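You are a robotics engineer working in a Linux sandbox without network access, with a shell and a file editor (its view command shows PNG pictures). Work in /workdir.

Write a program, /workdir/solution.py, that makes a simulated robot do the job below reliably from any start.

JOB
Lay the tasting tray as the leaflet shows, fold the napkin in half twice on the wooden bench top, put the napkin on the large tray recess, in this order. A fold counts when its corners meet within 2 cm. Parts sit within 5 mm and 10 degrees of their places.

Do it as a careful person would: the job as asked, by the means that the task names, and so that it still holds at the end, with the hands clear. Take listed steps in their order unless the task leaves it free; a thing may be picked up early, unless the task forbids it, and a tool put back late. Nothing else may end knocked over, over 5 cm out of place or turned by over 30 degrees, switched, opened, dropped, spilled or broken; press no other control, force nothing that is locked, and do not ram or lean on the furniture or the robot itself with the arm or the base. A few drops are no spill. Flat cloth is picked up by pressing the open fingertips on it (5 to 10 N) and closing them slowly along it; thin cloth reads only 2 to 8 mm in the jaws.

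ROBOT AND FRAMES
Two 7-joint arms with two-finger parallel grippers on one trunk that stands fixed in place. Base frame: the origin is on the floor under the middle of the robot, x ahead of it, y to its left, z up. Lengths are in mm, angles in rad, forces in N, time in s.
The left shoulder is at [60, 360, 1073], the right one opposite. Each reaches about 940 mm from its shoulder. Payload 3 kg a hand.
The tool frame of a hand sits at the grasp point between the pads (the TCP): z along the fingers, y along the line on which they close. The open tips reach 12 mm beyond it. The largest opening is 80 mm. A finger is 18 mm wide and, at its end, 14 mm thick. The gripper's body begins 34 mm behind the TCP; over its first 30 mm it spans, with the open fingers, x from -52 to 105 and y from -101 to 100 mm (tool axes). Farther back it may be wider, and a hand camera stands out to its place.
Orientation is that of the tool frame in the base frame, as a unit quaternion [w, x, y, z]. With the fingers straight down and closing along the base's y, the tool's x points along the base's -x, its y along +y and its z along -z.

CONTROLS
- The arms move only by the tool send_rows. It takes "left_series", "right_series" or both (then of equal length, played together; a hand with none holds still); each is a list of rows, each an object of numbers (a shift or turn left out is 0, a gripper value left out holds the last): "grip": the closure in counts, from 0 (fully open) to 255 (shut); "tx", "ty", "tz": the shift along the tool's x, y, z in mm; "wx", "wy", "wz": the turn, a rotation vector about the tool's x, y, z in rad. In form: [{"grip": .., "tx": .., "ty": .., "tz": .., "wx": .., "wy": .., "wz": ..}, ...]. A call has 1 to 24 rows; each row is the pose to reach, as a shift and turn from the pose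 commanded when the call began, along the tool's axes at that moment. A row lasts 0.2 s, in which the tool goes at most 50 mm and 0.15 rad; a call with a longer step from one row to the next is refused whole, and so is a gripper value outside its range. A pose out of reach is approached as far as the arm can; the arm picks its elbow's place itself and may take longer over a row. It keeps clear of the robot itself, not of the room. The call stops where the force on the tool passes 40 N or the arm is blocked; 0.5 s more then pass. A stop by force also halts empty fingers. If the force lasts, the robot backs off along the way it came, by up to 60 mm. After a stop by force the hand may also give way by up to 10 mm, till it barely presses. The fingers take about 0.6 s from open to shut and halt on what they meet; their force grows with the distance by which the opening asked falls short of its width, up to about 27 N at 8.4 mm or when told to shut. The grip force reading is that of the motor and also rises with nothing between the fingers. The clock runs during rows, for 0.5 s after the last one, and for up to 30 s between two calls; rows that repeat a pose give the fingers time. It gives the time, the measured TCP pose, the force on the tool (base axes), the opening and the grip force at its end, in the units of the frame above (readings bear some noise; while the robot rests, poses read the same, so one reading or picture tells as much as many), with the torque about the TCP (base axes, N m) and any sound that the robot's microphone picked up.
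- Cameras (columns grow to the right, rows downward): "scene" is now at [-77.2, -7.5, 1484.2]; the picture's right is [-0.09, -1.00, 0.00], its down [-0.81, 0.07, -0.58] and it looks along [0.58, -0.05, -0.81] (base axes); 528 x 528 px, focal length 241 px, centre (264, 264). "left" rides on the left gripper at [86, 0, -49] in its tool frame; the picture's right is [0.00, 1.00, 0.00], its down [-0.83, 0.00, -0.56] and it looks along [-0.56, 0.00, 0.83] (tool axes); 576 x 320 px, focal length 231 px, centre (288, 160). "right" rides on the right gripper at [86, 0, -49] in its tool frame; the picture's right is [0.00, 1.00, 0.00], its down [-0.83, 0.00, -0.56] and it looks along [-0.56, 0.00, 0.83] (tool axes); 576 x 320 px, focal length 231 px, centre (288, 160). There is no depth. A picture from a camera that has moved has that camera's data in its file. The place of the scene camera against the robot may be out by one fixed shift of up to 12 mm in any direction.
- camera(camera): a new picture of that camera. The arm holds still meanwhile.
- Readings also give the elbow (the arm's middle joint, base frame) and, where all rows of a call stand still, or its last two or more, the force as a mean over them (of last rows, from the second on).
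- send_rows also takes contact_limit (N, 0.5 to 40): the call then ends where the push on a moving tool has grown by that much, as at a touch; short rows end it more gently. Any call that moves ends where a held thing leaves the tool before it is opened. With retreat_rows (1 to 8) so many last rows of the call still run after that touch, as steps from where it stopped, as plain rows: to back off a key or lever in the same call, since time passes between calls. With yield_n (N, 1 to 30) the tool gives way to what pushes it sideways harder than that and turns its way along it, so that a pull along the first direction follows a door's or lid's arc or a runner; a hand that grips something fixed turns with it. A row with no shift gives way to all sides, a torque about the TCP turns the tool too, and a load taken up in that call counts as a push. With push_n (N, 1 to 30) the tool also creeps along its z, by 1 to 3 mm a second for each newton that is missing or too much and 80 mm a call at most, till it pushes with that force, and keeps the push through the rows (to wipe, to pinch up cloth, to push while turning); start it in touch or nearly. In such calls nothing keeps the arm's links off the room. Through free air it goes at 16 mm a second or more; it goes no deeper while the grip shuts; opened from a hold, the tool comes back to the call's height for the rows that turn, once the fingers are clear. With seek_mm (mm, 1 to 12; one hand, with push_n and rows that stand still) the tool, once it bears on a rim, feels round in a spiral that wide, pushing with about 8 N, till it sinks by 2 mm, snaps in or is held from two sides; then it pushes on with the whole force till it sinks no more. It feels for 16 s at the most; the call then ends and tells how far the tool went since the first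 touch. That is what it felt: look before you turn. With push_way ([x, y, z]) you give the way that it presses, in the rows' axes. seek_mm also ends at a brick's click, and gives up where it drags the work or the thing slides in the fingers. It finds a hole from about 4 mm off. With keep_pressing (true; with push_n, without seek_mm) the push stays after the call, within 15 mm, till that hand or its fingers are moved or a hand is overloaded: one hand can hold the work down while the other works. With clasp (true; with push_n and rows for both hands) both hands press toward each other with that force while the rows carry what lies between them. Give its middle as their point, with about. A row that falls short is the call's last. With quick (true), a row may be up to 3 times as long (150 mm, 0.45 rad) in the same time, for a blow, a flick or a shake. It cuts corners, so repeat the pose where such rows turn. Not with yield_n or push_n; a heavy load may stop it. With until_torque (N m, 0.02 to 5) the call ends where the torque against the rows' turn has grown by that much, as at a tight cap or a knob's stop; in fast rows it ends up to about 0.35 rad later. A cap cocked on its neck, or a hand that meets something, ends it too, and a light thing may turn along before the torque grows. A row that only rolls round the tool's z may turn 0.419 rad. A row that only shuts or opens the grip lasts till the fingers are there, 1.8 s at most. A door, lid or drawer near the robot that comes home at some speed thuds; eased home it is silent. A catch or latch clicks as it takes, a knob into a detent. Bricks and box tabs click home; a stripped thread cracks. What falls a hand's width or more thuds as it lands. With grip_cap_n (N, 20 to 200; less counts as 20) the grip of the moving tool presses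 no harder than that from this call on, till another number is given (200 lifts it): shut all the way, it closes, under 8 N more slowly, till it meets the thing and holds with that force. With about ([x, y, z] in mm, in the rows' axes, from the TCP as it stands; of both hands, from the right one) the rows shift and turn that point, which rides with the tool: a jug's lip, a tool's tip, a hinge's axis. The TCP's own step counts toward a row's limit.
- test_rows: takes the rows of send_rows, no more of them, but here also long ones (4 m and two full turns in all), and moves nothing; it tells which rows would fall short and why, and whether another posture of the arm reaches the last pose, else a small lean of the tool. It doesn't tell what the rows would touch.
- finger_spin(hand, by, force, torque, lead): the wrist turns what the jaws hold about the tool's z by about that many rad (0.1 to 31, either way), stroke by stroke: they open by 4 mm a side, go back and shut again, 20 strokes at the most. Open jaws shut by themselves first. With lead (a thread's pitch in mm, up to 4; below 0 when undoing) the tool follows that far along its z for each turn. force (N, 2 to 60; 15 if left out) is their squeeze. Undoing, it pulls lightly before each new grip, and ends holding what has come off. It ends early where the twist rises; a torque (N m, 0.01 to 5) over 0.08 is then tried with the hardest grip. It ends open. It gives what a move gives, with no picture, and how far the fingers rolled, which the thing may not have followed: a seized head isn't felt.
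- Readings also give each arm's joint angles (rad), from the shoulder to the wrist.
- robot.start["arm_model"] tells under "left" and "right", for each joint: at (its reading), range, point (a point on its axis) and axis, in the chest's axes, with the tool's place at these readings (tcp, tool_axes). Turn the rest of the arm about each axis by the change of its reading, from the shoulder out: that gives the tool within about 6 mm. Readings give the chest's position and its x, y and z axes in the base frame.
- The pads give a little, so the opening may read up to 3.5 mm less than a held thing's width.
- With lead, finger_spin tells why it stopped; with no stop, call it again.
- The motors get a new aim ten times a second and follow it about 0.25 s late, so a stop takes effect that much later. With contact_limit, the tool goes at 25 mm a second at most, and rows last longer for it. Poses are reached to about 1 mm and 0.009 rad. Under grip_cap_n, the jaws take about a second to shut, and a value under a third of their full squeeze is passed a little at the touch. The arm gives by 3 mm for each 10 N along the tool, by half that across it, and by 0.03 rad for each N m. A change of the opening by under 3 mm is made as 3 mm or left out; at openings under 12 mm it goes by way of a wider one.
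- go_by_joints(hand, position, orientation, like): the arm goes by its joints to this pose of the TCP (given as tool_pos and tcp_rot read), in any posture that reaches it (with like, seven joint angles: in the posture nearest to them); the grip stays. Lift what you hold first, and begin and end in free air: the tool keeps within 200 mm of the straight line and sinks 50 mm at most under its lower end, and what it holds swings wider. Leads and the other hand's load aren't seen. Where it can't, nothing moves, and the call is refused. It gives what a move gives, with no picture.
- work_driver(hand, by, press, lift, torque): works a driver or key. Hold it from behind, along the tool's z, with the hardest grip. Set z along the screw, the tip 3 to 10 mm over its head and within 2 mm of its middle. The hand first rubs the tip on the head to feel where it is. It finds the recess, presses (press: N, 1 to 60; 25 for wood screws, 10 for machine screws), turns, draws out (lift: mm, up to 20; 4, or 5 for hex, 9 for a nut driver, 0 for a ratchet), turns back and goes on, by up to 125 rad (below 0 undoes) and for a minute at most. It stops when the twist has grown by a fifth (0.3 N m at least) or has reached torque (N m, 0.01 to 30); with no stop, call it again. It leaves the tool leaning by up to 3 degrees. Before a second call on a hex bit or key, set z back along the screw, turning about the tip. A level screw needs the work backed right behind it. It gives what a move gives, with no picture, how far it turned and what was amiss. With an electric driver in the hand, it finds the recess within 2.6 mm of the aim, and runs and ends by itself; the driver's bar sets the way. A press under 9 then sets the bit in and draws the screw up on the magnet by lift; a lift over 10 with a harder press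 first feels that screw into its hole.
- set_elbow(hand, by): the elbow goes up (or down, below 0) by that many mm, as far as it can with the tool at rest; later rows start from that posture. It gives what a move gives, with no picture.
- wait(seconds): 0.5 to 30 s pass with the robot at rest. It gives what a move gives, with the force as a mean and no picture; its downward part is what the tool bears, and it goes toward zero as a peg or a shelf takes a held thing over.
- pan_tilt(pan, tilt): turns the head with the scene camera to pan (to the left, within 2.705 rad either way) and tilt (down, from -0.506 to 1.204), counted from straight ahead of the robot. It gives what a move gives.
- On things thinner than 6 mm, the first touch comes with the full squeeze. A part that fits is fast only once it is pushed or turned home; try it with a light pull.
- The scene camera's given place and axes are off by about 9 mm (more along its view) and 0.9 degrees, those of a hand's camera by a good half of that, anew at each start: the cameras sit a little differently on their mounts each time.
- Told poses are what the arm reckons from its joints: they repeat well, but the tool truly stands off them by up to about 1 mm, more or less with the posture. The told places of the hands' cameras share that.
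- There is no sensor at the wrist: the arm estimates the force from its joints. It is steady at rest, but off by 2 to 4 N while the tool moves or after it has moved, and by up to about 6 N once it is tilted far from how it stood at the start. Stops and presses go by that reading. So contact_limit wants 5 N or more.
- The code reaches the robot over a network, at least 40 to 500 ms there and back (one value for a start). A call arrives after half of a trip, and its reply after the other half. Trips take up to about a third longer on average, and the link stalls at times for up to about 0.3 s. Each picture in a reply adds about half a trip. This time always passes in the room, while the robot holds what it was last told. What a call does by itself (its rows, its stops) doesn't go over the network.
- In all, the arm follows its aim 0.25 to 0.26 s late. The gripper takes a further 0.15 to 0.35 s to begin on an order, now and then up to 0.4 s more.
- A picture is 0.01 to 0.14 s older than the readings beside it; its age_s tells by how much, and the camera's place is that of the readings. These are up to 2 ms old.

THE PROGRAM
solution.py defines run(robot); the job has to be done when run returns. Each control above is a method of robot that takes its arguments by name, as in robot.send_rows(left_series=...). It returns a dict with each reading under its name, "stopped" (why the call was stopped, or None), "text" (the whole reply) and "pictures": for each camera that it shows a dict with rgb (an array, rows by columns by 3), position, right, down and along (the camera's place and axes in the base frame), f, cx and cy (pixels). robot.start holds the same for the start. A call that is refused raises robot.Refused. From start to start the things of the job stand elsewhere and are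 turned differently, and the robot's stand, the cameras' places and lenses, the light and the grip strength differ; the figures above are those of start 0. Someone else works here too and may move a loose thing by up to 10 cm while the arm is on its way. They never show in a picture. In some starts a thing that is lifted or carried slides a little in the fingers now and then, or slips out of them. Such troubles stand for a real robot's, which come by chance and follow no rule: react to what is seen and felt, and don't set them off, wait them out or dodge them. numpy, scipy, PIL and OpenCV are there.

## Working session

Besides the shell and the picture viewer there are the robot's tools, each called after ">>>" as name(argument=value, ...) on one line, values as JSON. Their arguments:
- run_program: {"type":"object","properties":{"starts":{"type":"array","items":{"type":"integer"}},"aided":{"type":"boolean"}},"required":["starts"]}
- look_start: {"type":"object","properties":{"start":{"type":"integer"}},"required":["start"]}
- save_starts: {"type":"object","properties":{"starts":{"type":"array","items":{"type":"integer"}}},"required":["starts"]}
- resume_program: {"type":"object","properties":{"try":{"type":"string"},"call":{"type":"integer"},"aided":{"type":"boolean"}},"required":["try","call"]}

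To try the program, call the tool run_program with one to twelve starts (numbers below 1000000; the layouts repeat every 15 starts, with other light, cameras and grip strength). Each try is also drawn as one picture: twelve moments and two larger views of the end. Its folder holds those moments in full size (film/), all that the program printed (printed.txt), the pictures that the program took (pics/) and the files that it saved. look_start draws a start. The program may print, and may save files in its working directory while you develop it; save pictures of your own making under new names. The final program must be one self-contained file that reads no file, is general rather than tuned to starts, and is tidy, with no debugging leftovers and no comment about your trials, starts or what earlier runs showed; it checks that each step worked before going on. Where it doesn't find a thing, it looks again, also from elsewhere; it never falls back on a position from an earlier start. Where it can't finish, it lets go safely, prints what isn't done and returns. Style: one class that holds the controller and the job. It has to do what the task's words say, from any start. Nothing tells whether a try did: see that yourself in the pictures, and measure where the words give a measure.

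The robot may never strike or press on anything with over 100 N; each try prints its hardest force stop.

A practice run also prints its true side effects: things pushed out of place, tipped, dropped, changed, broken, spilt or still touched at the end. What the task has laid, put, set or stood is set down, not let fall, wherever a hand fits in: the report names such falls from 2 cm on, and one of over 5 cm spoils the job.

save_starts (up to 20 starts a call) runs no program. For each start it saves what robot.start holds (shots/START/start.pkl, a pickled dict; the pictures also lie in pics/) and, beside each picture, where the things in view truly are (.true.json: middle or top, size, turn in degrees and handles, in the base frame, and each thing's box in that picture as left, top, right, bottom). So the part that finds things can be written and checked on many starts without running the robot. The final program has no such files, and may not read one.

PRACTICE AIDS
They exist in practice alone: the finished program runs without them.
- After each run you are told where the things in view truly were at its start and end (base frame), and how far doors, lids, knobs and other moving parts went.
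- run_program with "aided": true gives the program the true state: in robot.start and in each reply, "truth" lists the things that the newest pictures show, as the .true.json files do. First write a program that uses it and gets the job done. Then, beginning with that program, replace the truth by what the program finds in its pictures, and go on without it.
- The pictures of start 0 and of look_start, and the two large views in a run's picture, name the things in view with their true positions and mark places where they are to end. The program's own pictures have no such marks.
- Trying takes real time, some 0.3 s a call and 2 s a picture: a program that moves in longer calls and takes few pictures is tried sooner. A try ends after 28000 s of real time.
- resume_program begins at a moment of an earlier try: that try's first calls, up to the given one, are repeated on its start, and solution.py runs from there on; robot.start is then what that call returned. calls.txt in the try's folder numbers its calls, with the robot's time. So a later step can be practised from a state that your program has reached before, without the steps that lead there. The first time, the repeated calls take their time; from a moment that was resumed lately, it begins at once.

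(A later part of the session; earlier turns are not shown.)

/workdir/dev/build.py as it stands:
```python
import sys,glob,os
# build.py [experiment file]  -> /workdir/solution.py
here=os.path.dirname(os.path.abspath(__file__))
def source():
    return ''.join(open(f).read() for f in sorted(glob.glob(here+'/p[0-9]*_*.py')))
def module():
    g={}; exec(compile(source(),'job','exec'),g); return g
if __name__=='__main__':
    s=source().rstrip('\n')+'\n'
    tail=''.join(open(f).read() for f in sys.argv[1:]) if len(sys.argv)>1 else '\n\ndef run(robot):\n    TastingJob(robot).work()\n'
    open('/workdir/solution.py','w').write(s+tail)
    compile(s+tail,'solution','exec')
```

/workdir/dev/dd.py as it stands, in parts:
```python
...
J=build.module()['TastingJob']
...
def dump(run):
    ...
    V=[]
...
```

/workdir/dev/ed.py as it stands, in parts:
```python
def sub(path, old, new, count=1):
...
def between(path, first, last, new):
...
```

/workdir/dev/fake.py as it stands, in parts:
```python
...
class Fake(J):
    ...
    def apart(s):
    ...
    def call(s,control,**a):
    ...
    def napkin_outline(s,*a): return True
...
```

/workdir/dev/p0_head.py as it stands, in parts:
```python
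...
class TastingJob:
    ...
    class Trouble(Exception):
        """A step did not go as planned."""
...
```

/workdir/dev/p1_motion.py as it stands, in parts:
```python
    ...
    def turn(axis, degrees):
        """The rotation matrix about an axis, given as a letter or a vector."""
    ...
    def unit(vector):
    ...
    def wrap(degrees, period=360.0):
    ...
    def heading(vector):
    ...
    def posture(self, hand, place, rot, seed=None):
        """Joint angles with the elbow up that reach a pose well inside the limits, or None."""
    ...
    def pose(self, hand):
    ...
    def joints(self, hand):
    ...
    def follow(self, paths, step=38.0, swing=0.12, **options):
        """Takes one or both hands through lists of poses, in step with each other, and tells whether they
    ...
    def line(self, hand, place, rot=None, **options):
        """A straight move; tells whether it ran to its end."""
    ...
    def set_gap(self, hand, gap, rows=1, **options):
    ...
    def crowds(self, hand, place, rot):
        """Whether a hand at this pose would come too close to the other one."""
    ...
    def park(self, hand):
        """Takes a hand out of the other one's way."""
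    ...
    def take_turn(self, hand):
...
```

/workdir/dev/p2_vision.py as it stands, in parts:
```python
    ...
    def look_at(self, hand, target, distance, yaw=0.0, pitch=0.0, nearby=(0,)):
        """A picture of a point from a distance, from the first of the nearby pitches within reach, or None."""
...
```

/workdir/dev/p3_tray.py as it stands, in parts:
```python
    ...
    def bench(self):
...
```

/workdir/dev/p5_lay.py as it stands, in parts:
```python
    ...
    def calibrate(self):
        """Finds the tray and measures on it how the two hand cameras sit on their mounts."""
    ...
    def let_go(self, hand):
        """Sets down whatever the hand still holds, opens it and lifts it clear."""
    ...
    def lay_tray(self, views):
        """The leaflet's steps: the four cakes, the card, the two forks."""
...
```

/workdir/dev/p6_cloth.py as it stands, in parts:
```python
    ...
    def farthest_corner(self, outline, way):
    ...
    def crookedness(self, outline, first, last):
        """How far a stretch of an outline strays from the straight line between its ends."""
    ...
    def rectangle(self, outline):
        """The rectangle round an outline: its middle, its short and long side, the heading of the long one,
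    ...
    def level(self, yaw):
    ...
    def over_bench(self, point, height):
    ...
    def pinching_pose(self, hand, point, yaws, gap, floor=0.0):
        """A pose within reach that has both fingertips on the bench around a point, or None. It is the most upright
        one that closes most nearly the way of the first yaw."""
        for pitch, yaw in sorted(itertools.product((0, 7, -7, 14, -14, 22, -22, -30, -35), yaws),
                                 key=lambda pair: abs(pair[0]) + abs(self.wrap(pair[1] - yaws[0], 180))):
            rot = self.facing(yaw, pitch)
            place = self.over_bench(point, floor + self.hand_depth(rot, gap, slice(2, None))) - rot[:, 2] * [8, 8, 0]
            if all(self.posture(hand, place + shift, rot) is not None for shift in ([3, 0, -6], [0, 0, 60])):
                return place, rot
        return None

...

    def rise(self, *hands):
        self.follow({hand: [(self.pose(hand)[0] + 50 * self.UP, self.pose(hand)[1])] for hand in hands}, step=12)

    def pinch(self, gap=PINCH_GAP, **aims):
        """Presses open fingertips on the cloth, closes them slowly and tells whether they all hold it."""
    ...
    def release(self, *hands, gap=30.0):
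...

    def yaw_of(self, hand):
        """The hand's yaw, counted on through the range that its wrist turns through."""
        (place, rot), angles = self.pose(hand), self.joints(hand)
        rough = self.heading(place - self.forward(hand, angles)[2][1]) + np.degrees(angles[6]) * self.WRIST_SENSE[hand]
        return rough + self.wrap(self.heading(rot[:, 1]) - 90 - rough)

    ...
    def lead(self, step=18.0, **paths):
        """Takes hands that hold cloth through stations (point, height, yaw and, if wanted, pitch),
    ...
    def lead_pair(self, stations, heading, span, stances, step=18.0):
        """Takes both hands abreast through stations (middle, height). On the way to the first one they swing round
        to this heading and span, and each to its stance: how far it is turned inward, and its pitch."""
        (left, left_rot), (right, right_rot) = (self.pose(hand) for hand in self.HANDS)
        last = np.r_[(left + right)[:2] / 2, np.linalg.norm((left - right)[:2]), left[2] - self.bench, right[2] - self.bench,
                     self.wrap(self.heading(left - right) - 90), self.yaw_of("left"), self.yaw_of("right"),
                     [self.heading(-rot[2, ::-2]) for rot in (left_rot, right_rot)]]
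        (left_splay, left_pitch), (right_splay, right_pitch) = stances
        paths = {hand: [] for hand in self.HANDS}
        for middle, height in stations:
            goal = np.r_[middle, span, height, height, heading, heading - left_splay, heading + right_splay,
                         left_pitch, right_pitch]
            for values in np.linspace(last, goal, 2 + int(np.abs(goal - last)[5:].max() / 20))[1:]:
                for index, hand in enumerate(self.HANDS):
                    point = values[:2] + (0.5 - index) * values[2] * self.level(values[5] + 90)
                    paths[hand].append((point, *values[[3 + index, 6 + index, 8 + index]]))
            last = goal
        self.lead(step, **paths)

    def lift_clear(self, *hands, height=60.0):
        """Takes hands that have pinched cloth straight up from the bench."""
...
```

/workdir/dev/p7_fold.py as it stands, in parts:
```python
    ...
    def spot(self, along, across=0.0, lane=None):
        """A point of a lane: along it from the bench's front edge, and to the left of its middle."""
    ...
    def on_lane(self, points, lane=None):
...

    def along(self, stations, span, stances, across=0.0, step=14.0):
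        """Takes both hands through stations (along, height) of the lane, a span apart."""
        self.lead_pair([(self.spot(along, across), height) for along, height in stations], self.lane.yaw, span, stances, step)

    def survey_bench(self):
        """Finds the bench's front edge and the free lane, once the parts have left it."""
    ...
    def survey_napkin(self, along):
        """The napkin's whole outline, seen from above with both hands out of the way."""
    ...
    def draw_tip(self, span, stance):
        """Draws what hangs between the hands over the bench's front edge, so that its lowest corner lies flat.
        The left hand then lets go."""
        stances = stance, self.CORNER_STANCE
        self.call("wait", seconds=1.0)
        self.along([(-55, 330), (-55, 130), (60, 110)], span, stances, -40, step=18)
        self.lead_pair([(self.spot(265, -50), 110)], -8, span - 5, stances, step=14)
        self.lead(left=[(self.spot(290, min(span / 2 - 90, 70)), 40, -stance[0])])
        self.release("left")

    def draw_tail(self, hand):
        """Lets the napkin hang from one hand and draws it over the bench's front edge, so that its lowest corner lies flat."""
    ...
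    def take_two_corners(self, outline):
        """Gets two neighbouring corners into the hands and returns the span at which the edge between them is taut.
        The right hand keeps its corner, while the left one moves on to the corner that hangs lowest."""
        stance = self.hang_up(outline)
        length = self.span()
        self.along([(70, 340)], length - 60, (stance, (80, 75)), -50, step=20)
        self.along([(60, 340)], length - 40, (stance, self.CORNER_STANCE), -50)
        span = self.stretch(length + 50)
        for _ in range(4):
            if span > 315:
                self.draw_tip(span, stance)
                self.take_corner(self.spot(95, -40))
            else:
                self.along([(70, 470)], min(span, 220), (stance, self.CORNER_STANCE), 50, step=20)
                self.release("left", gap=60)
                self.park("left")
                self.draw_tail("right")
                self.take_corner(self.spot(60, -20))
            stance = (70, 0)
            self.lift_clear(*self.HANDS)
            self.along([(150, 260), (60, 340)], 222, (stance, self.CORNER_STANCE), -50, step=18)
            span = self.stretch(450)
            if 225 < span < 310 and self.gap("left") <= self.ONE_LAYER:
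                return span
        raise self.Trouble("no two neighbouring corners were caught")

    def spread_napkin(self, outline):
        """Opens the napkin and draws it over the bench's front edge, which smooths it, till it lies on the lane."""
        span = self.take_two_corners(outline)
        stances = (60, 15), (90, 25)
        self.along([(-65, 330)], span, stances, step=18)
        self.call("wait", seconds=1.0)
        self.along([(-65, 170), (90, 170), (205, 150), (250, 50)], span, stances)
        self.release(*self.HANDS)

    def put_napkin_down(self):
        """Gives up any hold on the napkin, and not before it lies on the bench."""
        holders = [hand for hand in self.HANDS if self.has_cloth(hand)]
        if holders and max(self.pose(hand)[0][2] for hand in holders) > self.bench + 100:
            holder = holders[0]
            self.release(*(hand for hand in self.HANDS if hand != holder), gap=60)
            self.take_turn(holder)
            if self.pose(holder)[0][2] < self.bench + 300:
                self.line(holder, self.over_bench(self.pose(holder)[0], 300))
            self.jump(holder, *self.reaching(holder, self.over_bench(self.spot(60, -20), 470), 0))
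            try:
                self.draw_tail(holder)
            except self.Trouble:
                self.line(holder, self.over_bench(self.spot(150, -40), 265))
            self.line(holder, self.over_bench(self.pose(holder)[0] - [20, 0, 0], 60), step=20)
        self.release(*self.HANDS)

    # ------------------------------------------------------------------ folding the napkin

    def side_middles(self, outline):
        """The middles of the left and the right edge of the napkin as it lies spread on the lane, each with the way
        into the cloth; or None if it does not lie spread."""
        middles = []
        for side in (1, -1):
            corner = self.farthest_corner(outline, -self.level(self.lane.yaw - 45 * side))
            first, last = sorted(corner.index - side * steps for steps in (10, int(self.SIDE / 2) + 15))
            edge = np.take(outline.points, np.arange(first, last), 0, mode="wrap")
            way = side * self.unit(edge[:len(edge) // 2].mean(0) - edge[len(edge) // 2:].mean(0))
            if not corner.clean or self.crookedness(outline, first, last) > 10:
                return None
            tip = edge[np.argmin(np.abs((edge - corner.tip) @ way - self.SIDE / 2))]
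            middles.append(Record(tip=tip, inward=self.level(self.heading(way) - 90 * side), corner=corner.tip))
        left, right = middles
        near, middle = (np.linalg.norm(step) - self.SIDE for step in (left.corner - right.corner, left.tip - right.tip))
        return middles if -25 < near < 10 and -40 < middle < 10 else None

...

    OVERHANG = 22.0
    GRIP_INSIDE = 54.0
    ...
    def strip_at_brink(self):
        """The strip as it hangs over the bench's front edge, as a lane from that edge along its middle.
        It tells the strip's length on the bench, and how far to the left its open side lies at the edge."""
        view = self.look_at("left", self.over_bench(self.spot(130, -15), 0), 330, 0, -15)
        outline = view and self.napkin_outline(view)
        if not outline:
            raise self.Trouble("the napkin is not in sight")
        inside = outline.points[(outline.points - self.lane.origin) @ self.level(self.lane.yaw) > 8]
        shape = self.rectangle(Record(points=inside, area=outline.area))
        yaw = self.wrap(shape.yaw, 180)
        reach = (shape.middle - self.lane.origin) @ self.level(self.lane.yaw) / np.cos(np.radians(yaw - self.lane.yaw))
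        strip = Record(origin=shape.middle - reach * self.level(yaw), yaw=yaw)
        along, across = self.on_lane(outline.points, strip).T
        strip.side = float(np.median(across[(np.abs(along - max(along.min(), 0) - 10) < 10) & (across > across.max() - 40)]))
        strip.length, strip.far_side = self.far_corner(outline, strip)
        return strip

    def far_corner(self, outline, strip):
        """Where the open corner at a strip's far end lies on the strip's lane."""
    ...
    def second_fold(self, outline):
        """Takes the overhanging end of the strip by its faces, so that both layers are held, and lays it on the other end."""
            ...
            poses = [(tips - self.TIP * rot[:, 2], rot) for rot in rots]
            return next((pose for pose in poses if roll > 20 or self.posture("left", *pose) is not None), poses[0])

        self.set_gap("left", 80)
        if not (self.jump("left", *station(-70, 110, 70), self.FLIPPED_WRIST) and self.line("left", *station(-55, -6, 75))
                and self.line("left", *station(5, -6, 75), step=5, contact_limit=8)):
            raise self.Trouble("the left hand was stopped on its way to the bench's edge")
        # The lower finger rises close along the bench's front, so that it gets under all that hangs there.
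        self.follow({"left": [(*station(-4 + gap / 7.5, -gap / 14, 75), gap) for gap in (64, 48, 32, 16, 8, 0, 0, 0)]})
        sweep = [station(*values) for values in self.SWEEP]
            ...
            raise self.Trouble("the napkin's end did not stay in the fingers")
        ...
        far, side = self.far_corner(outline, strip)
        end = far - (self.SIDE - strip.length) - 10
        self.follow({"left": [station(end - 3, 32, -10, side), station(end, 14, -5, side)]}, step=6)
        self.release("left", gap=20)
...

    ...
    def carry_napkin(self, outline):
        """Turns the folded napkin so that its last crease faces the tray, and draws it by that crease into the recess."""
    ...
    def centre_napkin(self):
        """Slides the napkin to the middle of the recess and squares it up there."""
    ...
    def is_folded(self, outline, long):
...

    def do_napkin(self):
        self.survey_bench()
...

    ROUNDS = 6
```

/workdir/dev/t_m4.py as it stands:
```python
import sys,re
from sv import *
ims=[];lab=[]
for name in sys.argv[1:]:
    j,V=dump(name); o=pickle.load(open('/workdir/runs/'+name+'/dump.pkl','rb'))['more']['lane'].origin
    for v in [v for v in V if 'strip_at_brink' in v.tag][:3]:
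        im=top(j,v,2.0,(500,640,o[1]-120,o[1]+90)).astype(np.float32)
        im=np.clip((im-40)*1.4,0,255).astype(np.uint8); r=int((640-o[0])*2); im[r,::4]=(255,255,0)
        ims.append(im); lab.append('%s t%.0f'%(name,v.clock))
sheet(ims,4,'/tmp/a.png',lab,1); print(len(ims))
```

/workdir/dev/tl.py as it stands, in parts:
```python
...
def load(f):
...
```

View /tmp/a.png

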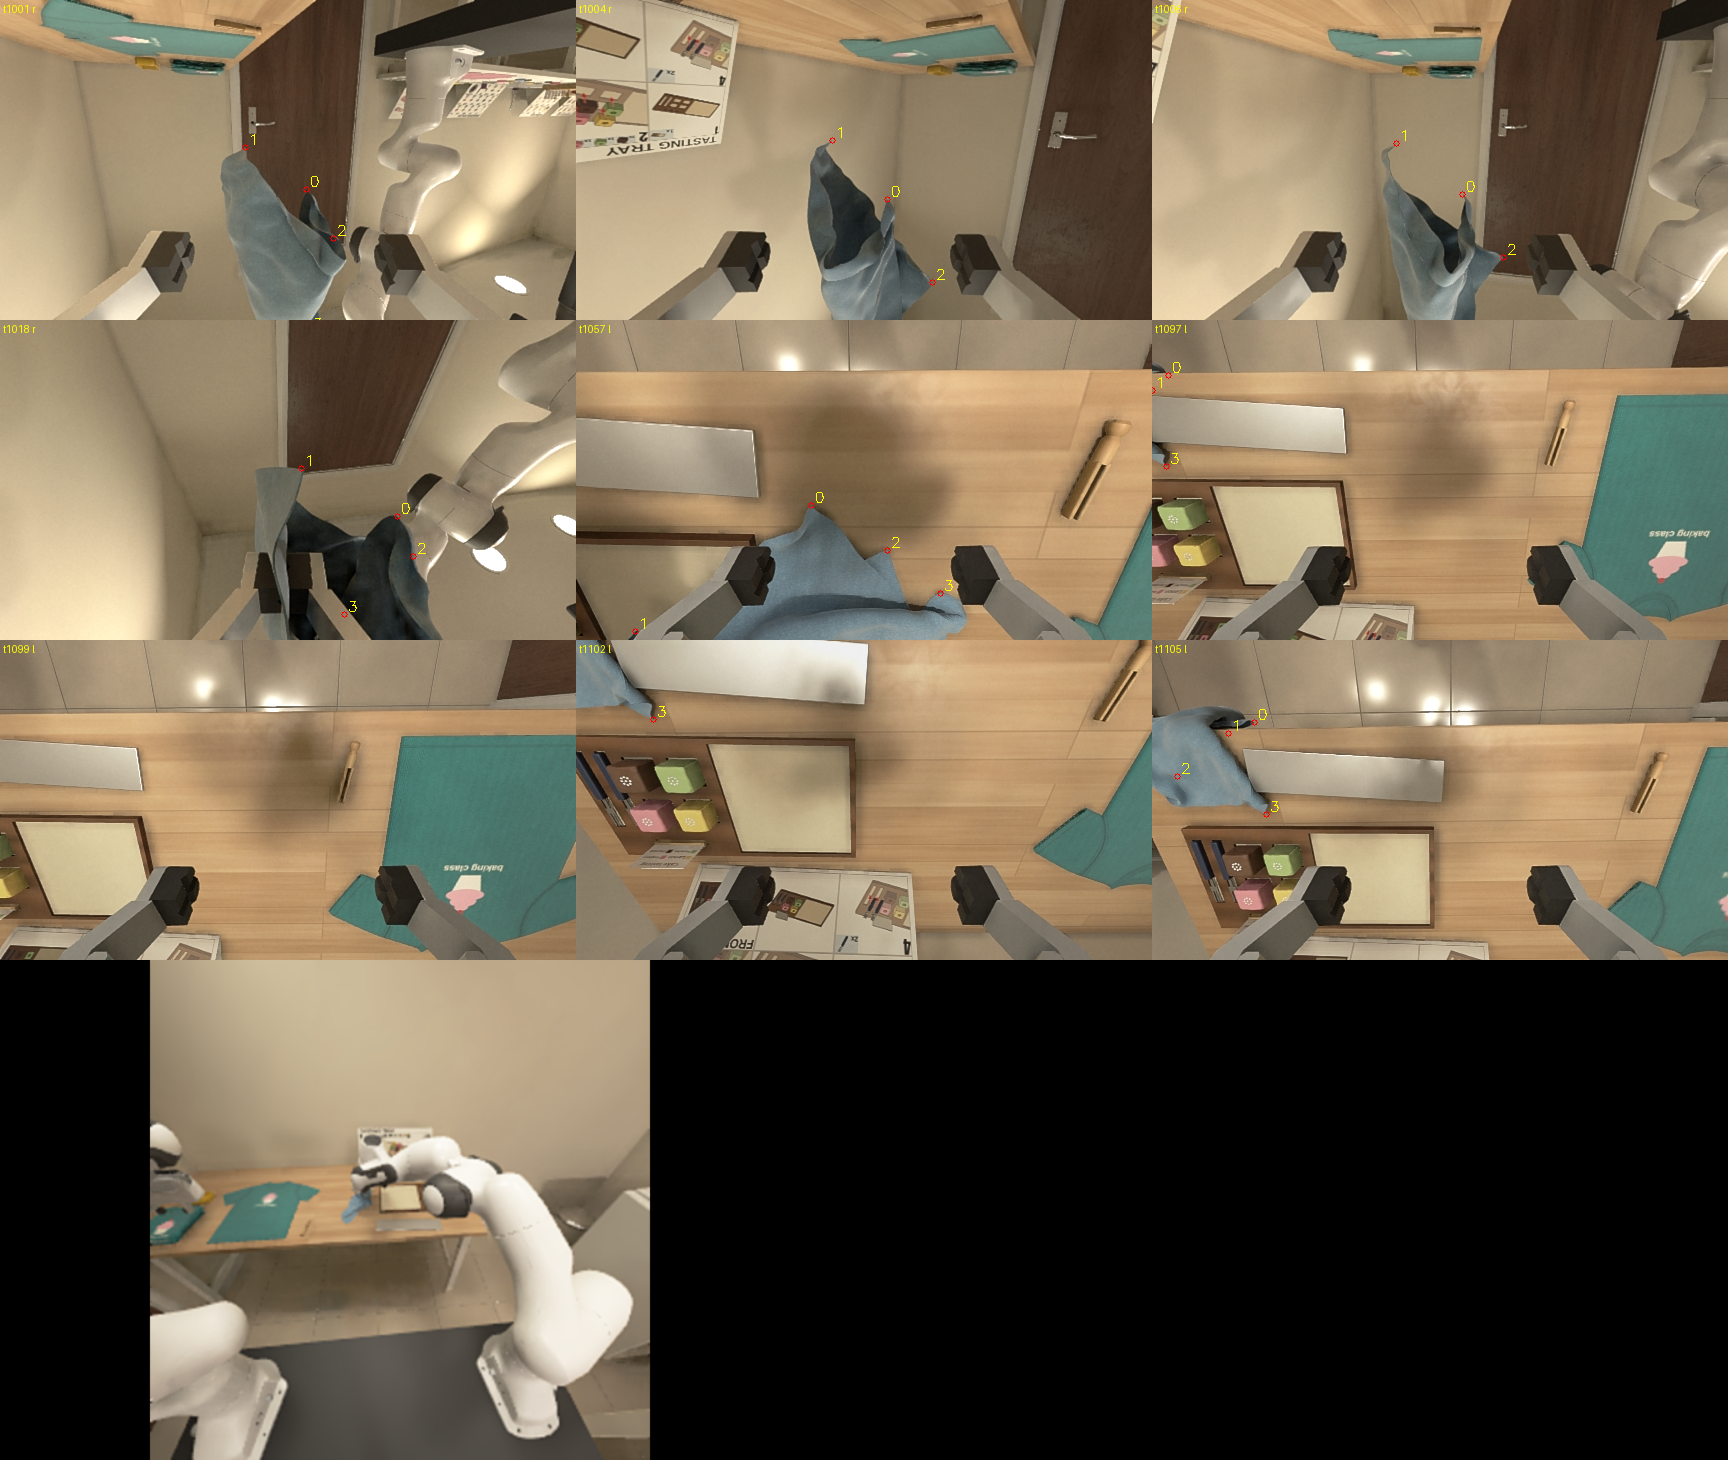

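```bash
cd /workdir/dev; python3 t_m4.py 053_start6 053_start1 053_start12; cat /workdir/runs/053_start6/printed.txt | head -30
```

```text
5
```

View /tmp/a.png

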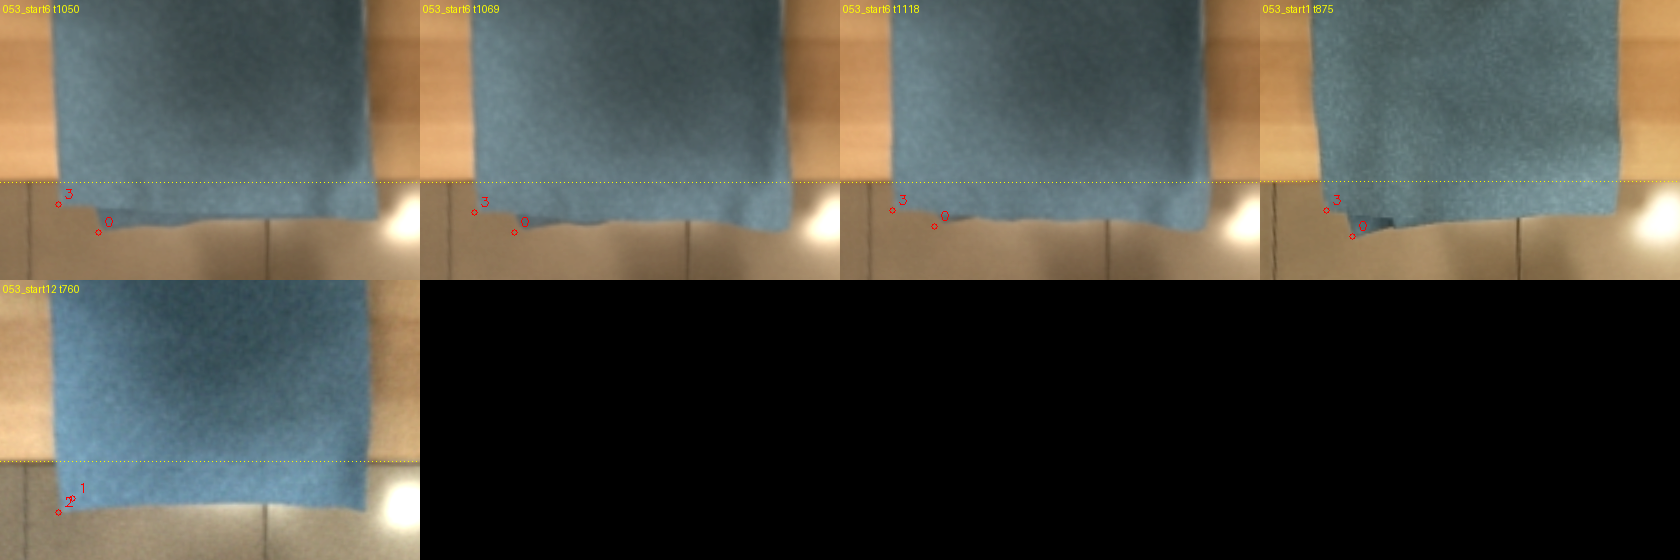

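```bash
cd /workdir/runs; for d in 053_start{1,6,12} 052_start*; do echo $d left picks: $(grep -c "pick .* left True" $d/log.txt) far: $(grep -c "MARK far" $d/log.txt) fail: $(grep -c "did not stay" $d/log.txt); done; grep -n "MARK strip\|MARK far" 053_start1/log.txt | cut -c1-60; awk '$2>=875 && $2<=897' 053_start1/calls.txt;  awk '$2>=760 && $2<=781' 053_start12/calls.txt; cat /workdir/dev/mr.py /workdir/dev/e_ul.py
```

```text
053_start1 left picks: 0 far: 1 fail: 0
053_start6 left picks: 1 far: 0 fail: 3
053_start12 left picks: 0 far: 1 fail: 0
052_start11 left picks: 0 far: 0 fail: 0
052_start12 left picks: 0 far: 1 fail: 0
052_start13 left picks: 0 far: 0 fail: 0
052_start14 left picks: 1 far: 0 fail: 1
052_start3 left picks: 0 far: 1 fail: 0
052_start4 left picks: 0 far: 0 fail: 0
052_start8 left picks: 1 far: 0 fail: 0
052_start9 left picks: 1 far: 0 fail: 1
85:875 MARK strip 3.0 len 286 sides 76 76 -24,63,-3 286,76,1
86:896 MARK far [289.4  75.2] gap 2.2 227,82,51 287,76,1 292
433 875.0 s camera
434 876.4 s send_rows
435 880.6 s go_by_joints
436 882.3 s send_rows
437 885.8 s send_rows
438 888.3 s send_rows
439 892.4 s send_rows
440 896.5 s send_rows
441 896.9 s camera
439 760.4 s go_by_joints
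440 760.4 s camera
441 761.3 s send_rows
442 765.3 s go_by_joints
443 766.6 s send_rows
444 769.8 s send_rows
445 772.0 s send_rows
446 775.9 s send_rows
447 779.7 s send_rows
448 779.7 s camera
# mr.py MARKER e_x.py RUN... : dev build for resume_program at the (last) log line of each RUN that holds MARKER (RUN@call gives the call)
import sys,pickle,base64,glob,build,os,re
S=[]
for run in sys.argv[3:]:
    run,*at=run.split('@')
    d='/workdir/runs/'+run
    D=pickle.load(open(d+'/dump.pkl','rb')); D.pop('shots'); D.pop('extra',None)
    calls=[(int(l.split()[0]),float(l.split()[1]),l.split()[3]) for l in open(d+'/calls.txt') if l[0].isdigit()]
    if at: c=[x for x in calls if x[0]==int(at[0])][0]
    else:
        t=float([l for l in open(d+'/log.txt') if re.search(sys.argv[1],l)][-1].split()[0])
        c=[x for x in calls if x[1]<t+0.9][-1]
    S.append((c[1],D)); print(run,c)
src=build.source().rstrip('\n')+'\n'+open('e_log.py').read()+open('e_cloth.py').read()+'''
import base64
def resumed(robot, cls=None):
    S = pickle.loads(base64.b64decode(%r))
    D = min(S, key=lambda s: abs(s[0] - robot.start['clock']))[1]
    robot.start.setdefault('arm_model', D['model'])
    j = (cls or Cl)(robot)
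    j.mount, j.tray, j.wood, j.laid = D['mount'], D['tray'], D['wood'], D['laid']
    j.more = dict(D.get('more', {}))
    for k, v in j.more.items(): setattr(j, k, v)
    return j
'''%base64.b64encode(pickle.dumps(S)).decode()+open(sys.argv[2]).read()
open('/workdir/solution.py','w').write(src); compile(src,'s','exec')


def st(j, tag, hand='left'):
    j.snap(tag); C = j.own(); p = j.pose(hand)[0]
    D = np.linalg.norm(C[:, None] - C, axis=-1)[np.triu_indices(4, 1)]
    j.log('MARK', tag, 'tcp', j.lane_xy(p[:2] - j.lane.origin), round(p[2] - 740), 'gap', j.gap(hand), j.corner_list(), D.round() if D.max() < 120 else '')

def touch(j, hand, limit=6):
    p, R = j.pose(hand); z = j.bench + j.hand_depth(R, j.gap(hand), slice(2, None))
    j.line(hand, np.r_[p[:2], z + 10], R, step=10)
    j.line(hand, np.r_[p[:2], z - 6], R, step=1.6, contact_limit=limit)

def unpinch(j, hand, gap, force=6):
    touch(j, hand)
    rows = [{}] * 3 + [{"grip": j.counts(g)} for g in np.linspace(8, gap, int(gap / 6))] + [{}] * 2
    j.call("send_rows", **{hand + "_series": rows}, push_n=force)
    j.line(hand, j.pose(hand)[0] + 50 * j.UP, step=12)

def begin(robot):
    j = resumed(robot)
    j.lane = Record(origin=j.more["lane"], yaw=j.LANE_YAW, others=cKDTree([[0, 0]])); j.brink = Record(origin=j.more['brink'], yaw=0.0)
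    return j

def stacks(j):
    C = j.own()[:, :2]; order = np.argsort(C @ j.level(55)); r, l = C[order[:2]].mean(0), C[order[2:]].mean(0)
    yaw = j.heading(l - r) - 90
    return l, r, yaw, j.level(yaw), j.level(yaw + 90)
```

```bash
cd /workdir/dev
cp p6_cloth.py old9_p6.txt; cp p7_fold.py old9_p7.txt; cat ed.py fake.py; cat > /tmp/e1.py <<'E'
from ed import *
P6,P7='p6_cloth.py','p7_fold.py'
sub(P6,'''            if all(self.posture(hand, place + shift, rot) is not None for shift in ([3, 0, -6], [0, 0, 60])):
''','''            if not self.crowds(hand, place, rot) and all(
                    self.posture(hand, place + shift, rot) is not None for shift in ([3, 0, -6], [0, 0, 60])):
''')
sub(P6,'''    def rise(self, *hands):
        self.follow({hand: [(self.pose(hand)[0] + 50 * self.UP, self.pose(hand)[1])] for hand in hands}, step=12)
''','''    def rise(self, *hands, by=50.0):
        self.follow({hand: [(self.pose(hand)[0] + by * self.UP, self.pose(hand)[1])] for hand in hands}, step=by / 4 + 1)
''')
sub(P6,'''    def yaw_of(self, hand):''','''    def shed(self, *hands):
        """Lets go of cloth that may be draped round a finger, and rises so far that it slides off."""
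        self.release(*hands, gap=70)
        self.rise(*hands, by=130)

    def pitch_of(self, hand):
        return self.heading(-self.pose(hand)[1][2, ::-2])

    def yaw_of(self, hand):''')
sub(P6,'''        (left, left_rot), (right, right_rot) = (self.pose(hand) for hand in self.HANDS)
        last = np.r_[(left + right)[:2] / 2, np.linalg.norm((left - right)[:2]), left[2] - self.bench, right[2] - self.bench,
                     self.wrap(self.heading(left - right) - 90), self.yaw_of("left"), self.yaw_of("right"),
                     [self.heading(-rot[2, ::-2]) for rot in (left_rot, right_rot)]]
''','''        left, right = (self.pose(hand)[0] for hand in self.HANDS)
        last = np.r_[(left + right)[:2] / 2, np.linalg.norm((left - right)[:2]), left[2] - self.bench, right[2] - self.bench,
                     self.wrap(self.heading(left - right) - 90), [self.yaw_of(hand) for hand in self.HANDS],
                     [self.pitch_of(hand) for hand in self.HANDS]]
''')
sub(P7,'''    def along(self, stations, span, stances, across=0.0, step=14.0):
        """Takes both hands through stations (along, height) of the lane, a span apart."""
        self.lead_pair([(self.spot(along, across), height) for along, height in stations], self.lane.yaw, span, stances, step)
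''','''    def along(self, stations, span, stances, across=0.0, skew=0.0, step=14.0):
        """Takes both hands through stations (along, height) of the lane, a span apart."""
        self.lead_pair([(self.spot(along, across), height) for along, height in stations], self.lane.yaw + skew, span,
                       stances, step)
''')
sub(P7,'''        self.lead_pair([(self.spot(265, -50), 110)], -8, span - 5, stances, step=14)
        self.lead(left=[(self.spot(290, min(span / 2 - 90, 70)), 40, -stance[0])])
        self.release("left")
''','''        self.along([(265, 110)], span - 5, stances, -50, -8)
        self.lead(left=[(self.spot(290, min(span / 2 - 90, 70)), 40, -stance[0])],
                  right=[(self.spot(238, -95 - span / 2), 68, 82, 15)])
        self.release("left")
''')
sub(P7,'''                self.draw_tail("right")
''','''                self.draw_tail("right")
                self.lead(right=[(self.spot(245, -270), 100, 82, 15)])
''')
between(P7,'''        stances = (60, 15), (90, 25)
''','''    def put_napkin_down(self):''','''        stances = (60, 15), (90, 25)
        self.along([(-65, 330)], span, stances, 10, step=18)
        self.call("wait", seconds=1.0)
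        # The right hand has the deeper hold, so it keeps behind.
        self.along([(-65, 170), (80, 170), (185, 150), (245, 50)], span, stances, 10, -6)
        self.shed(*self.HANDS)

''')
sub(P7,'''            self.line(holder, self.over_bench(self.pose(holder)[0] - [20, 0, 0], 60), step=20)
        self.release(*self.HANDS)
''','''            self.line(holder, self.over_bench(self.pose(holder)[0] - [20, 0, 0], 60), step=20)
            self.shed(holder)
        elif holders:
            self.shed(*self.HANDS)
        else:
            self.release(*self.HANDS)
''')
between(P7,'''    def side_middles(self, outline):''','''    OVERHANG = 22.0''','''    INSET = 24.0
    HEM = 42.0

    def near_corners(self, outline):
        return [self.farthest_corner(outline, -self.level(self.lane.yaw - 45 * side)) for side in (1, -1)]

    def hem_holds(self, outline):
        """Two points of the top layer just behind the corners nearest to the robot, and the length of cloth between them;
        or None unless a whole edge faces the robot."""
        left, right = self.near_corners(outline)
        frame = self.turn("z", self.heading(left.tip - right.tip) - 90)[:2, :2]
        if abs(np.linalg.norm(left.tip - right.tip) - self.SIDE) > 40 or abs(self.heading(frame[:, 0]) - self.lane.yaw) > 25:
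            return None
        along, across = ((outline.points - (left.tip + right.tip) / 2) @ frame).T
        beside = across[np.abs(along - self.HEM) < 20]
        before = along[(np.abs(across) < self.SIDE / 2 - 40) & (along < 100)]
        if not (len(before) and np.abs(before).max() < 25 and len(beside) and abs(np.ptp(beside) - self.SIDE) < 40):
            return None
        inset = self.INSET + max(np.ptp(beside) - self.SIDE - 3, 0)
        points = [(left.tip + right.tip) / 2 + frame @ [self.HEM + np.percentile(before, 60), side]
                  for side in (beside.max() - inset, beside.min() + inset)]
        return points, max(self.SIDE, np.ptp(beside)) - 2 * inset

    def middle_holds(self, outline):
        """The points inside the middles of the left and the right edge, and the length of cloth between them;
        or None unless the napkin lies spread on the lane."""
        corners, middles = self.near_corners(outline), []
        for corner, side in zip(corners, (1, -1)):
            first, last = sorted(corner.index - side * steps for steps in (10, int(self.SIDE / 2) + 15))
            if not corner.clean or self.crookedness(outline, first, last) > 10:
                return None
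            edge = np.take(outline.points, np.arange(first, last), 0, mode="wrap")
            middles.append(edge[np.argmin(np.abs(np.linalg.norm(edge - corner.tip, axis=1) - self.SIDE / 2))])
        near, middle = (np.linalg.norm(a - b) - self.SIDE for a, b in ((corners[0].tip, corners[1].tip), middles))
        if not (-15 < near < 10 and -25 < middle < 10):
            return None
        inward = self.INSET * self.unit(middles[1] - middles[0])
        return [middles[0] + inward, middles[1] - inward], self.SIDE - 2 * self.INSET

    def lay_by_ridge(self, points, length, height, stations):
        """Pinches a ridge at two points near the side edges, lifts the napkin by it, and draws what then hangs
        over the bench's front edge, through stations (along, height)."""
        slack = length - np.linalg.norm(points[0] - points[1])
        yaw = self.heading(points[1] - points[0])
        fingers = np.outer([-22, 22], self.level(yaw + 90))
        insets = [next((extra for extra in range(0, 30, 2) if self.lane.others.query(
            point + side * extra * self.level(yaw) + fingers)[0].min() > 16), 30) for point, side in zip(points, (1, -1))]
        if not self.pinch(30, **{hand: (point + side * inset * self.level(yaw), (yaw,))
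                                 for hand, point, inset, side in zip(self.HANDS, points, insets, (1, -1))}):
            raise self.Trouble("the pinch at the napkin's edge caught nothing")
        span, across = self.span() + slack, (insets[1] - insets[0]) / 2
        stances = (90, self.pitch_of("left")), (-90, self.pitch_of("right"))
        self.lift_clear(*self.HANDS)
        self.along([(130, height), (stations[0][0], height)], span, stances, across)
        self.call("wait", seconds=1.0)
        self.along(stations, span, stances, across, step=11)
        self.release(*self.HANDS, gap=20)

    def turn_over(self, holds):
        """Lifts the napkin just behind its near edge and lays it out afresh, square on the lane and smooth."""
        self.lay_by_ridge(*holds, 320, [(-65, 170), (60, 170), (146, 150), (258, 28)])

    def first_fold(self, holds):
        """Lifts the napkin by its middle line, and lays the two halves that then hang side by side one upon the other."""
        self.lay_by_ridge(*holds, 200, [(-35, 70), (20, 45), (165, 24)])

    def strip_flaws(self, outline):
        """How far the two layers of the folded strip are shifted along the crease, and how much wider than a half
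        it is at each end."""
        shape = self.rectangle(outline)
        along, across = ((outline.points - shape.middle) @ self.turn("z", self.wrap(shape.yaw - 90, 180))[:2, :2]).T
        crease = (along > 0) & (np.abs(across) < 110)
        depth = np.polyval(np.polyfit(across[crease], along[crease], 1), across) - along
        return np.array([np.ptp(across[depth > 110]) - self.SIDE] + [
            np.percentile(depth[(side * across > 110) & (depth > 110)], 85) - self.SIDE / 2 for side in (1, -1)])

''')
sub(P7,'''        strip.length, strip.far_side = self.far_corner(outline, strip)
''','''        strip.length, strip.far_side = self.far_corner(outline, strip)
        strip.overhang = -float(np.percentile(along[(along < 0) & (across > strip.side - 70)], 25)) if along.min() < -5 else 0.0
''')
sub(P7,'''        end = far - (self.SIDE - strip.length) - 10
''','''        end = far - strip.overhang - 7
''')
sub(P7,'''for gap in (64, 48, 32, 16, 8, 0, 0, 0)]})''','''for gap in (64, 48, 32, 16, 8, 0, 0, 0, 0, 0)]})''')
between(P7,'''    def do_napkin(self):''','''    ROUNDS = 6''','''    def is_neat_strip(self, outline, leeway):
        return self.is_folded(outline, self.SIDE) and (self.strip_flaws(outline) < np.array([9, 5, 5]) * leeway).all()

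    def do_napkin(self):
        """Works the napkin on, step by step. Each step begins with a look at what the last one has left."""
        for hand in self.HANDS:
            self.set_gap(hand, 80, grip_cap_n=200)
        self.survey_bench()
        state, turns, setbacks = "heap", 0, 0
        for count in range(self.ROUNDS):
            try:
                outline = self.survey_napkin(160 if count else 215)
                if state == "square" and self.is_folded(outline, self.SIDE / 2):
                    self.carry_napkin(outline)
                    return self.centre_napkin()
                if state == "strip" and self.is_neat_strip(outline, 1 + count / 15):
                    self.second_fold(outline)
                    state = "square"
                elif state == "smooth" and (holds := self.middle_holds(outline)):
                    self.first_fold(holds)
                    state = "strip"
                elif state != "heap" and turns < 4 and (holds := self.hem_holds(outline)):
                    self.turn_over(holds)
                    state, turns = "smooth", turns + 1
                else:
                    state, turns = "heap", 0
                    self.spread_napkin(outline)
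                    state = "spread"
                setbacks = 0
            except self.Trouble as trouble:
                self.note(trouble)
                self.put_napkin_down()
                setbacks += 1
                state = state if setbacks < 2 else "heap"
        raise self.Trouble("the napkin could not be folded")

''')
sub(P7,'''    ROUNDS = 6''','''    ROUNDS = 20

    # ------------------------------------------------------------------ the job

    def note(self, trouble):
        print(f"Trying again, as {trouble}.")

    def hands_clear(self):
        """Sets down whatever is still held and takes both hands away from the bench."""
        if self.lane is not None:
            self.put_napkin_down()
        for hand in self.HANDS:
            if self.lane is None and self.tray is not None:
                self.let_go(hand)
            self.park(hand)

    def work(self):
        steps = ["lay the tray", "fold the napkin and put it in the large recess"]
        try:
            self.lay_tray(self.calibrate())
            steps.pop(0)
            self.do_napkin()
            steps.pop(0)
        except (self.Trouble, self.robot.Refused) as trouble:
            print(f"Not done, as {trouble}: {'; '.join(steps)}.")
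        self.hands_clear()''')
E
python3 /tmp/e1.py 2>&1 || (cp /tmp/e1.py . && python3 e1.py; rm e1.py)
```

```text
def sub(path, old, new, count=1):
    s=open(path).read(); assert old in s, (path, old[:60]); open(path,'w').write(s.replace(old,new,count))
def between(path, first, last, new):
    s=open(path).read(); a=s.index(first); b=s.index(last,a) if last else len(s); open(path,'w').write(s[:a]+new+s[b:])
# a kinematic stand-in for the robot, to check reach and code paths of the napkin moves offline
import sys
from dd import *
from scipy.spatial.transform import Rotation as Ro
class Fake(J):
    def __init__(s, run):
        j,V=dump(run); J.__init__(s,N(start=dict(start),Refused=KeyError)); s.mount,s.tray,s.wood=j.mount,j.tray,j.wood
        s.state=dict(start); s.V=V; s.bad=0
    def put(s,h,p,R,tag=''):
        q=s.posture(h,p,R,s.joints(h)) if tag!='jump' else None
        if q is None: q=s.posture(h,p,R)
        if q is None: s.bad+=1; print('  UNREACH',h,p.round(),'yaw %.0f'%(s.heading(R[:,1])-90),'lean %.0f'%np.degrees(np.arccos(-R[2,2]))); q=s.joints(h)
        x,y,z,w=Ro.from_matrix(R).as_quat(); s.state[h+'_tool_pos']=p; s.state[h+'_tcp_rot']=[w,x,y,z]; s.state[h+'_joint angles']=q
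    def apart(s):
        # least distance between hand boxes (sampled), and between wrist/forearm axes
        P=[]
        (pl,Rl),(pr,Rr)=s.pose('left'),s.pose('right')
        pts=np.concatenate([np.stack(np.meshgrid(*[np.linspace(a,b,6) for a,b in zip(*bx)]),-1).reshape(-1,3) for bx in s.hand_boxes(3)])
        d=min(s.clearance(pl,Rl,3,pr+pts@Rr.T),s.clearance(pr,Rr,3,pl+pts@Rl.T))
        for h in s.HANDS:
            t,R,pt,ax=s.forward(h,s.joints(h)); c=[pt[3],pt[5],t-R[:,2]*225,t-R[:,2]*120]
            P.append(np.concatenate([np.linspace(a,b,8) for a,b in zip(c,c[1:])]))
        return d,np.linalg.norm(P[0][:,None]-P[1],axis=-1).min()
    def call(s,control,**a):
        s.state['stopped']=None
        if control=='go_by_joints':
            w,x,y,z=a['orientation']; s.put(a['hand'],np.array(a['position']),Ro.from_quat([x,y,z,w]).as_matrix(),'jump')
        if control=='send_rows':
            B={h:s.pose(h) for h in s.HANDS if h+'_series' in a}; n=len(a[next(iter(B))+'_series']); worst=[1e9,1e9]; lean={h:0 for h in B}
            for i in range(n):
                for h,(p,R) in B.items():
                    r=a[h+'_series'][i]; g=lambda *k:np.array([r.get(x,0.) for x in k])
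                    if i%3==2 or i==n-1: s.put(h,p+R@g('tx','ty','tz'),R@Ro.from_rotvec(g('wx','wy','wz')).as_matrix()); lean[h]=max(lean[h],np.degrees(np.arccos(min(1,-s.pose(h)[1][2,2]))))
                    if 'grip' in r: s.state[h+'_finger_gap']=max(2,80*(1-r['grip']/255)); s.state[h+'_grasp_force']=20*(r['grip']>250)
                if i%3==2 or i==n-1: worst=np.minimum(worst,s.apart())
            if worst[0]<-5 or worst[1]<185: print('   near',np.round(worst),{h:(round(lean[h]),s.pose(h)[0].round().tolist()) for h in B})
        return True
    def C(s,tip,yaw): return N(tip=np.array(tip,float),inward=s.level(yaw),sure=True,clean=True,opening=90,blunt=0,index=0)
    def shoot(s,h): return None
    def see_corner(s,h,near,yaw):
        s.set_gap(h,80); s.look_at(h,s.over_bench(near,0),230,yaw,-15,(0,10,20,30,40)); return s.C(near-(25 if s.stage!='f2' else 35)*s.level(yaw),yaw)
    def hanging_shape(s):
        top=s.pose('left')[0]
        for yaw in (112,52,82):
            s.shot=False; s.look_at("right", s.over_bench(top, 220), 280, yaw, 70, (0, -8)); 
            if not s.shot: print('  NO VIEW',yaw)
        return np.array([top+[x*h/90+s.off[0],y*h/90+s.off[1],h-s.length] for h in range(0,120,3) for x in(-30,0,30) for y in(-30,0,30)])
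    def shoot(s,h): s.shot=True
    def stretch(s,most):
        (l,R),r=s.pose('left'),s.pose('right')[0]; s.line('left',r+s.unit(l-r)*(most-45),R); return s.span()
    def rim_hold(s,o): return s.C(o.points.mean(0)+[-50,0],s.ry)
    def napkin_outline(s,*a): return True
    def near_corners(s,o,yaw):
        if yaw<-60: return [s.C(s.from_tray((x,190,0))[:2],0) for x in (80,-72)]
        return [s.C(s.spot(s.lane,s.t,a),0) for a in (152,-152)]
    def rectangle(s,o): return N(middle=o.points.mean(0),yaw=s.sq,long=160)
if __name__=='__main__':
  for run in sys.argv[1:]:
    f=Fake(run); v=[v for v in f.V if 'survey' in v.tag] or [v for v in f.V if v.hand=='left']
    J.find_lane(f,v[0]); TL=f.from_tray((0,212.5,0))[1]; print(run,'lane',f.lane.origin,f.brink.origin,'TL %.0f'%TL); f.stage=''
    o=N(points=np.array([f.lane.origin+[140,-40]]))
    for f.length,f.ry,f.off,f.t in ((260,0,(60,60),-30),(400,-170,(-60,-60),30)):
        print('fold1',f.length); f.take_turn('left'); f.first_fold(o)
    f.t=0; print('fold2'); f.take_turn('left'); f.stage='f2'; f.second_fold(o)
    f.sq=10; c=np.array([f.brink.origin[0]+178,TL+145]); print('carry'); f.carry_napkin(N(points=c+np.array([f.level(a)*78 for a in range(0,360,5)])))
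Traceback (most recent call last):
  File "/tmp/e1.py", line 1, in <module>
    from ed import *
ModuleNotFoundError: No module named 'ed'
```

```bash
cd /workdir/dev; grep -n "def lay_by_ridge\|def work" p7_fold.py; cat > t_h.py <<'E'
import sys,pickle,re
from dd import *
for d in sorted(glob.glob('/workdir/runs/'+sys.argv[1]+'*'),key=lambda s:int(s.split('start')[-1].split('_')[0])):
    name=d.split('/')[-1]; j,V=dump(name); j.lane=pickle.load(open(d+'/dump.pkl','rb'))['more']['lane']; last=None
    for v in V:
        if v.tag.startswith('survey_napkin'):
            C=[np.array(t['own_corners'],float) for t in v.truth if t['name']=='napkin']; o=j.napkin_outline(v)
            if not C or not o or (last is not None and np.abs(last-C[0]).max()<3): continue
            last=C[0]; h,m=j.hem_holds(o),j.middle_holds(o); f=lambda h:h and (j.on_lane(np.array(h[0])).round().astype(int).tolist(),round(h[1]))
            if h or m or j.is_folded(o,311): print(name[4:],int(v.clock),f(h),f(m),j.strip_flaws(o) if j.is_folded(o,311) or j.rectangle(o).short<175 else '',np.c_[j.on_lane(C[0][:,:2])].round().astype(int).tolist())
E
python3 t_h.py 053; cat > fake2.py <<'E'
from fake import *
for run in sys.argv[1:]:
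    f=Fake(run); f.lane=pickle.load(open('/workdir/runs/'+run+'/dump.pkl','rb'))['more']['lane']; print(run,f.lane.origin); f.stage=''
    f.take_turn('left')
    f.off=(0,0); f.length=350
    f.rim_hold=lambda o:(f.spot(270,50),(-90,-180))
    tips=iter([(150,-65),(130,-92),(100,-30)])
    def sc(near):
        f.look_at("left", f.over_bench(near, 0), 230, 0, -15, (0, 10, 20, 30, 40)); return f.C(f.spot(*next(tips)),0)
    f.see_corner=sc
    spans=iter([290,400,340,270,260])
    def st(most):
        (l,R),r=f.pose('left'),f.pose('right')[0]; f.line('left',r+f.unit(l-r)*next(spans),R); print(' stretch'); return f.span()
    f.stretch=st
    f.spread_napkin(N(points=np.array([f.spot(280,0)])))
    for name,al in (('turn_over',110),('first_fold',172)):
        print(name); f.take_turn('left'); lc=f.lift_clear
        def l2(*h,**k): print('   pitch',[round(f.pitch_of(x)) for x in h],f.joints('right').round(2)); J.lift_clear(f,*h,**k)
        f.lift_clear=l2
        getattr(f,name)(([f.spot(al,131*s) for s in(1,-1)],263)); print('   end',[(f.on_lane(f.pose(h)[0][:2]).round(),round(f.pose(h)[0][2]-790),round(np.degrees(np.arccos(-f.pose(h)[1][2,2])))) for h in f.HANDS])
E
python3 fake2.py 053_start7 053_start0 053_start5
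```

```text
243:    def lay_by_ridge(self, points, length, height, stations):
475:    def work(self):
start0 672 ([[82, 113], [102, -150]], 264) ([[197, 117], [217, -138]], 263)  [[222, 125], [288, -170], [62, -176], [40, 136]]
start1 770 ([[51, 110], [75, -149]], 263) ([[168, 107], [190, -136]], 263)  [[273, -139], [216, 126], [11, 134], [39, -174]]
start1 835 ([[85, 125], [93, -134]], 259) None [10.4 -5.2 -1.9] [[56, -165], [46, 151], [45, 158], [52, -153]]
start2 808 ([[68, 119], [98, -136]], 263) ([[186, 128], [216, -123]], 263)  [[240, -133], [64, -163], [24, 141], [246, 167]]
start3 622 ([[82, 129], [100, -129]], 263) ([[198, 129], [217, -122]], 263)  [[226, 141], [260, -151], [61, -159], [43, 151]]
start4 726 ([[50, 118], [95, -142]], 263) ([[168, 124], [211, -123]], 263)  [[255, -149], [62, -171], [7, 138], [244, 151]]
start5 1127 ([[24, 112], [69, -136]], 263) ([[145, 118], [188, -117]], 263)  [[-12, 136], [288, 149], [315, -150], [36, -163]]
start6 941 ([[52, 126], [76, -133]], 263) ([[169, 128], [193, -125]], 263)  [[241, -150], [216, 122], [11, 149], [39, -161]]
start6 1010 None None [18.6 -2.7 -3.1] [[69, -168], [47, 141], [46, 158], [49, -153]]
start6 1098 None None [-1.7 -3.4 -1.6] [[-22, 42], [276, 65], [293, 66], [-14, 63]]
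start7 741 ([[94, 110], [129, -147]], 263) ([[210, 118], [245, -131]], 263)  [[247, 155], [237, -143], [94, -178], [53, 131]]
start9 711 ([[44, 122], [93, -130]], 263) None  [[246, -148], [241, 153], [4, 144], [65, -160]]
start12 668 ([[83, 141], [82, -118]], 263) ([[199, 137], [198, -118]], 263)  [[234, 160], [229, -134], [40, -147], [45, 163]]
start12 727 ([[88, 135], [88, -129]], 264) None [ 6.  -2.2  0.1] [[54, 164], [56, -150], [47, -156], [49, 154]]
start13 641 ([[83, 118], [108, -146]], 265) ([[198, 122], [223, -128]], 263)  [[237, 150], [242, -151], [72, -167], [41, 139]]
053_start7 [550.5 263. ]
 stretch
 stretch
 stretch
 stretch
turn_over
   pitch [0, 0] [ 1.1  1.4 -0.8  0.9  0.9  1.1  2. ]
   end [(array([258., 131.]), 28, 0), (array([ 258., -131.]), 84, 50)]
first_fold
   pitch [0, -22] [0.5 1.3 0.1 0.8 0.2 0.8 1.9]
   end [(array([165., 133.]), 24, 0), (array([ 165., -133.]), 24, 22)]
053_start0 [549. 214.]
 stretch
 stretch
 stretch
 stretch
turn_over
   pitch [0, 0] [ 0.9  1.2 -0.5  1.2  0.6  0.9  2. ]
   end [(array([258., 132.]), 28, 0), (array([ 258., -124.]), 50, 32)]
first_fold
   pitch [0, -7] [ 0.7  1.3 -0.2  0.9  0.4  1.   2. ]
   end [(array([165., 132.]), 24, 0), (array([ 165., -132.]), 24, 7)]
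053_start5 [549. 114.]
 stretch
 stretch
 stretch
 stretch
turn_over
   pitch [0, 0] [ 0.7  0.9 -0.2  1.6  0.2  0.7  2. ]
   end [(array([258., 132.]), 29, 0), (array([ 258., -132.]), 29, 16)]
first_fold
   pitch [0, 0] [ 0.6  1.1 -0.1  1.2  0.1  0.8  2. ]
   end [(array([165., 132.]), 25, 0), (array([ 165., -132.]), 25, 0)]
```

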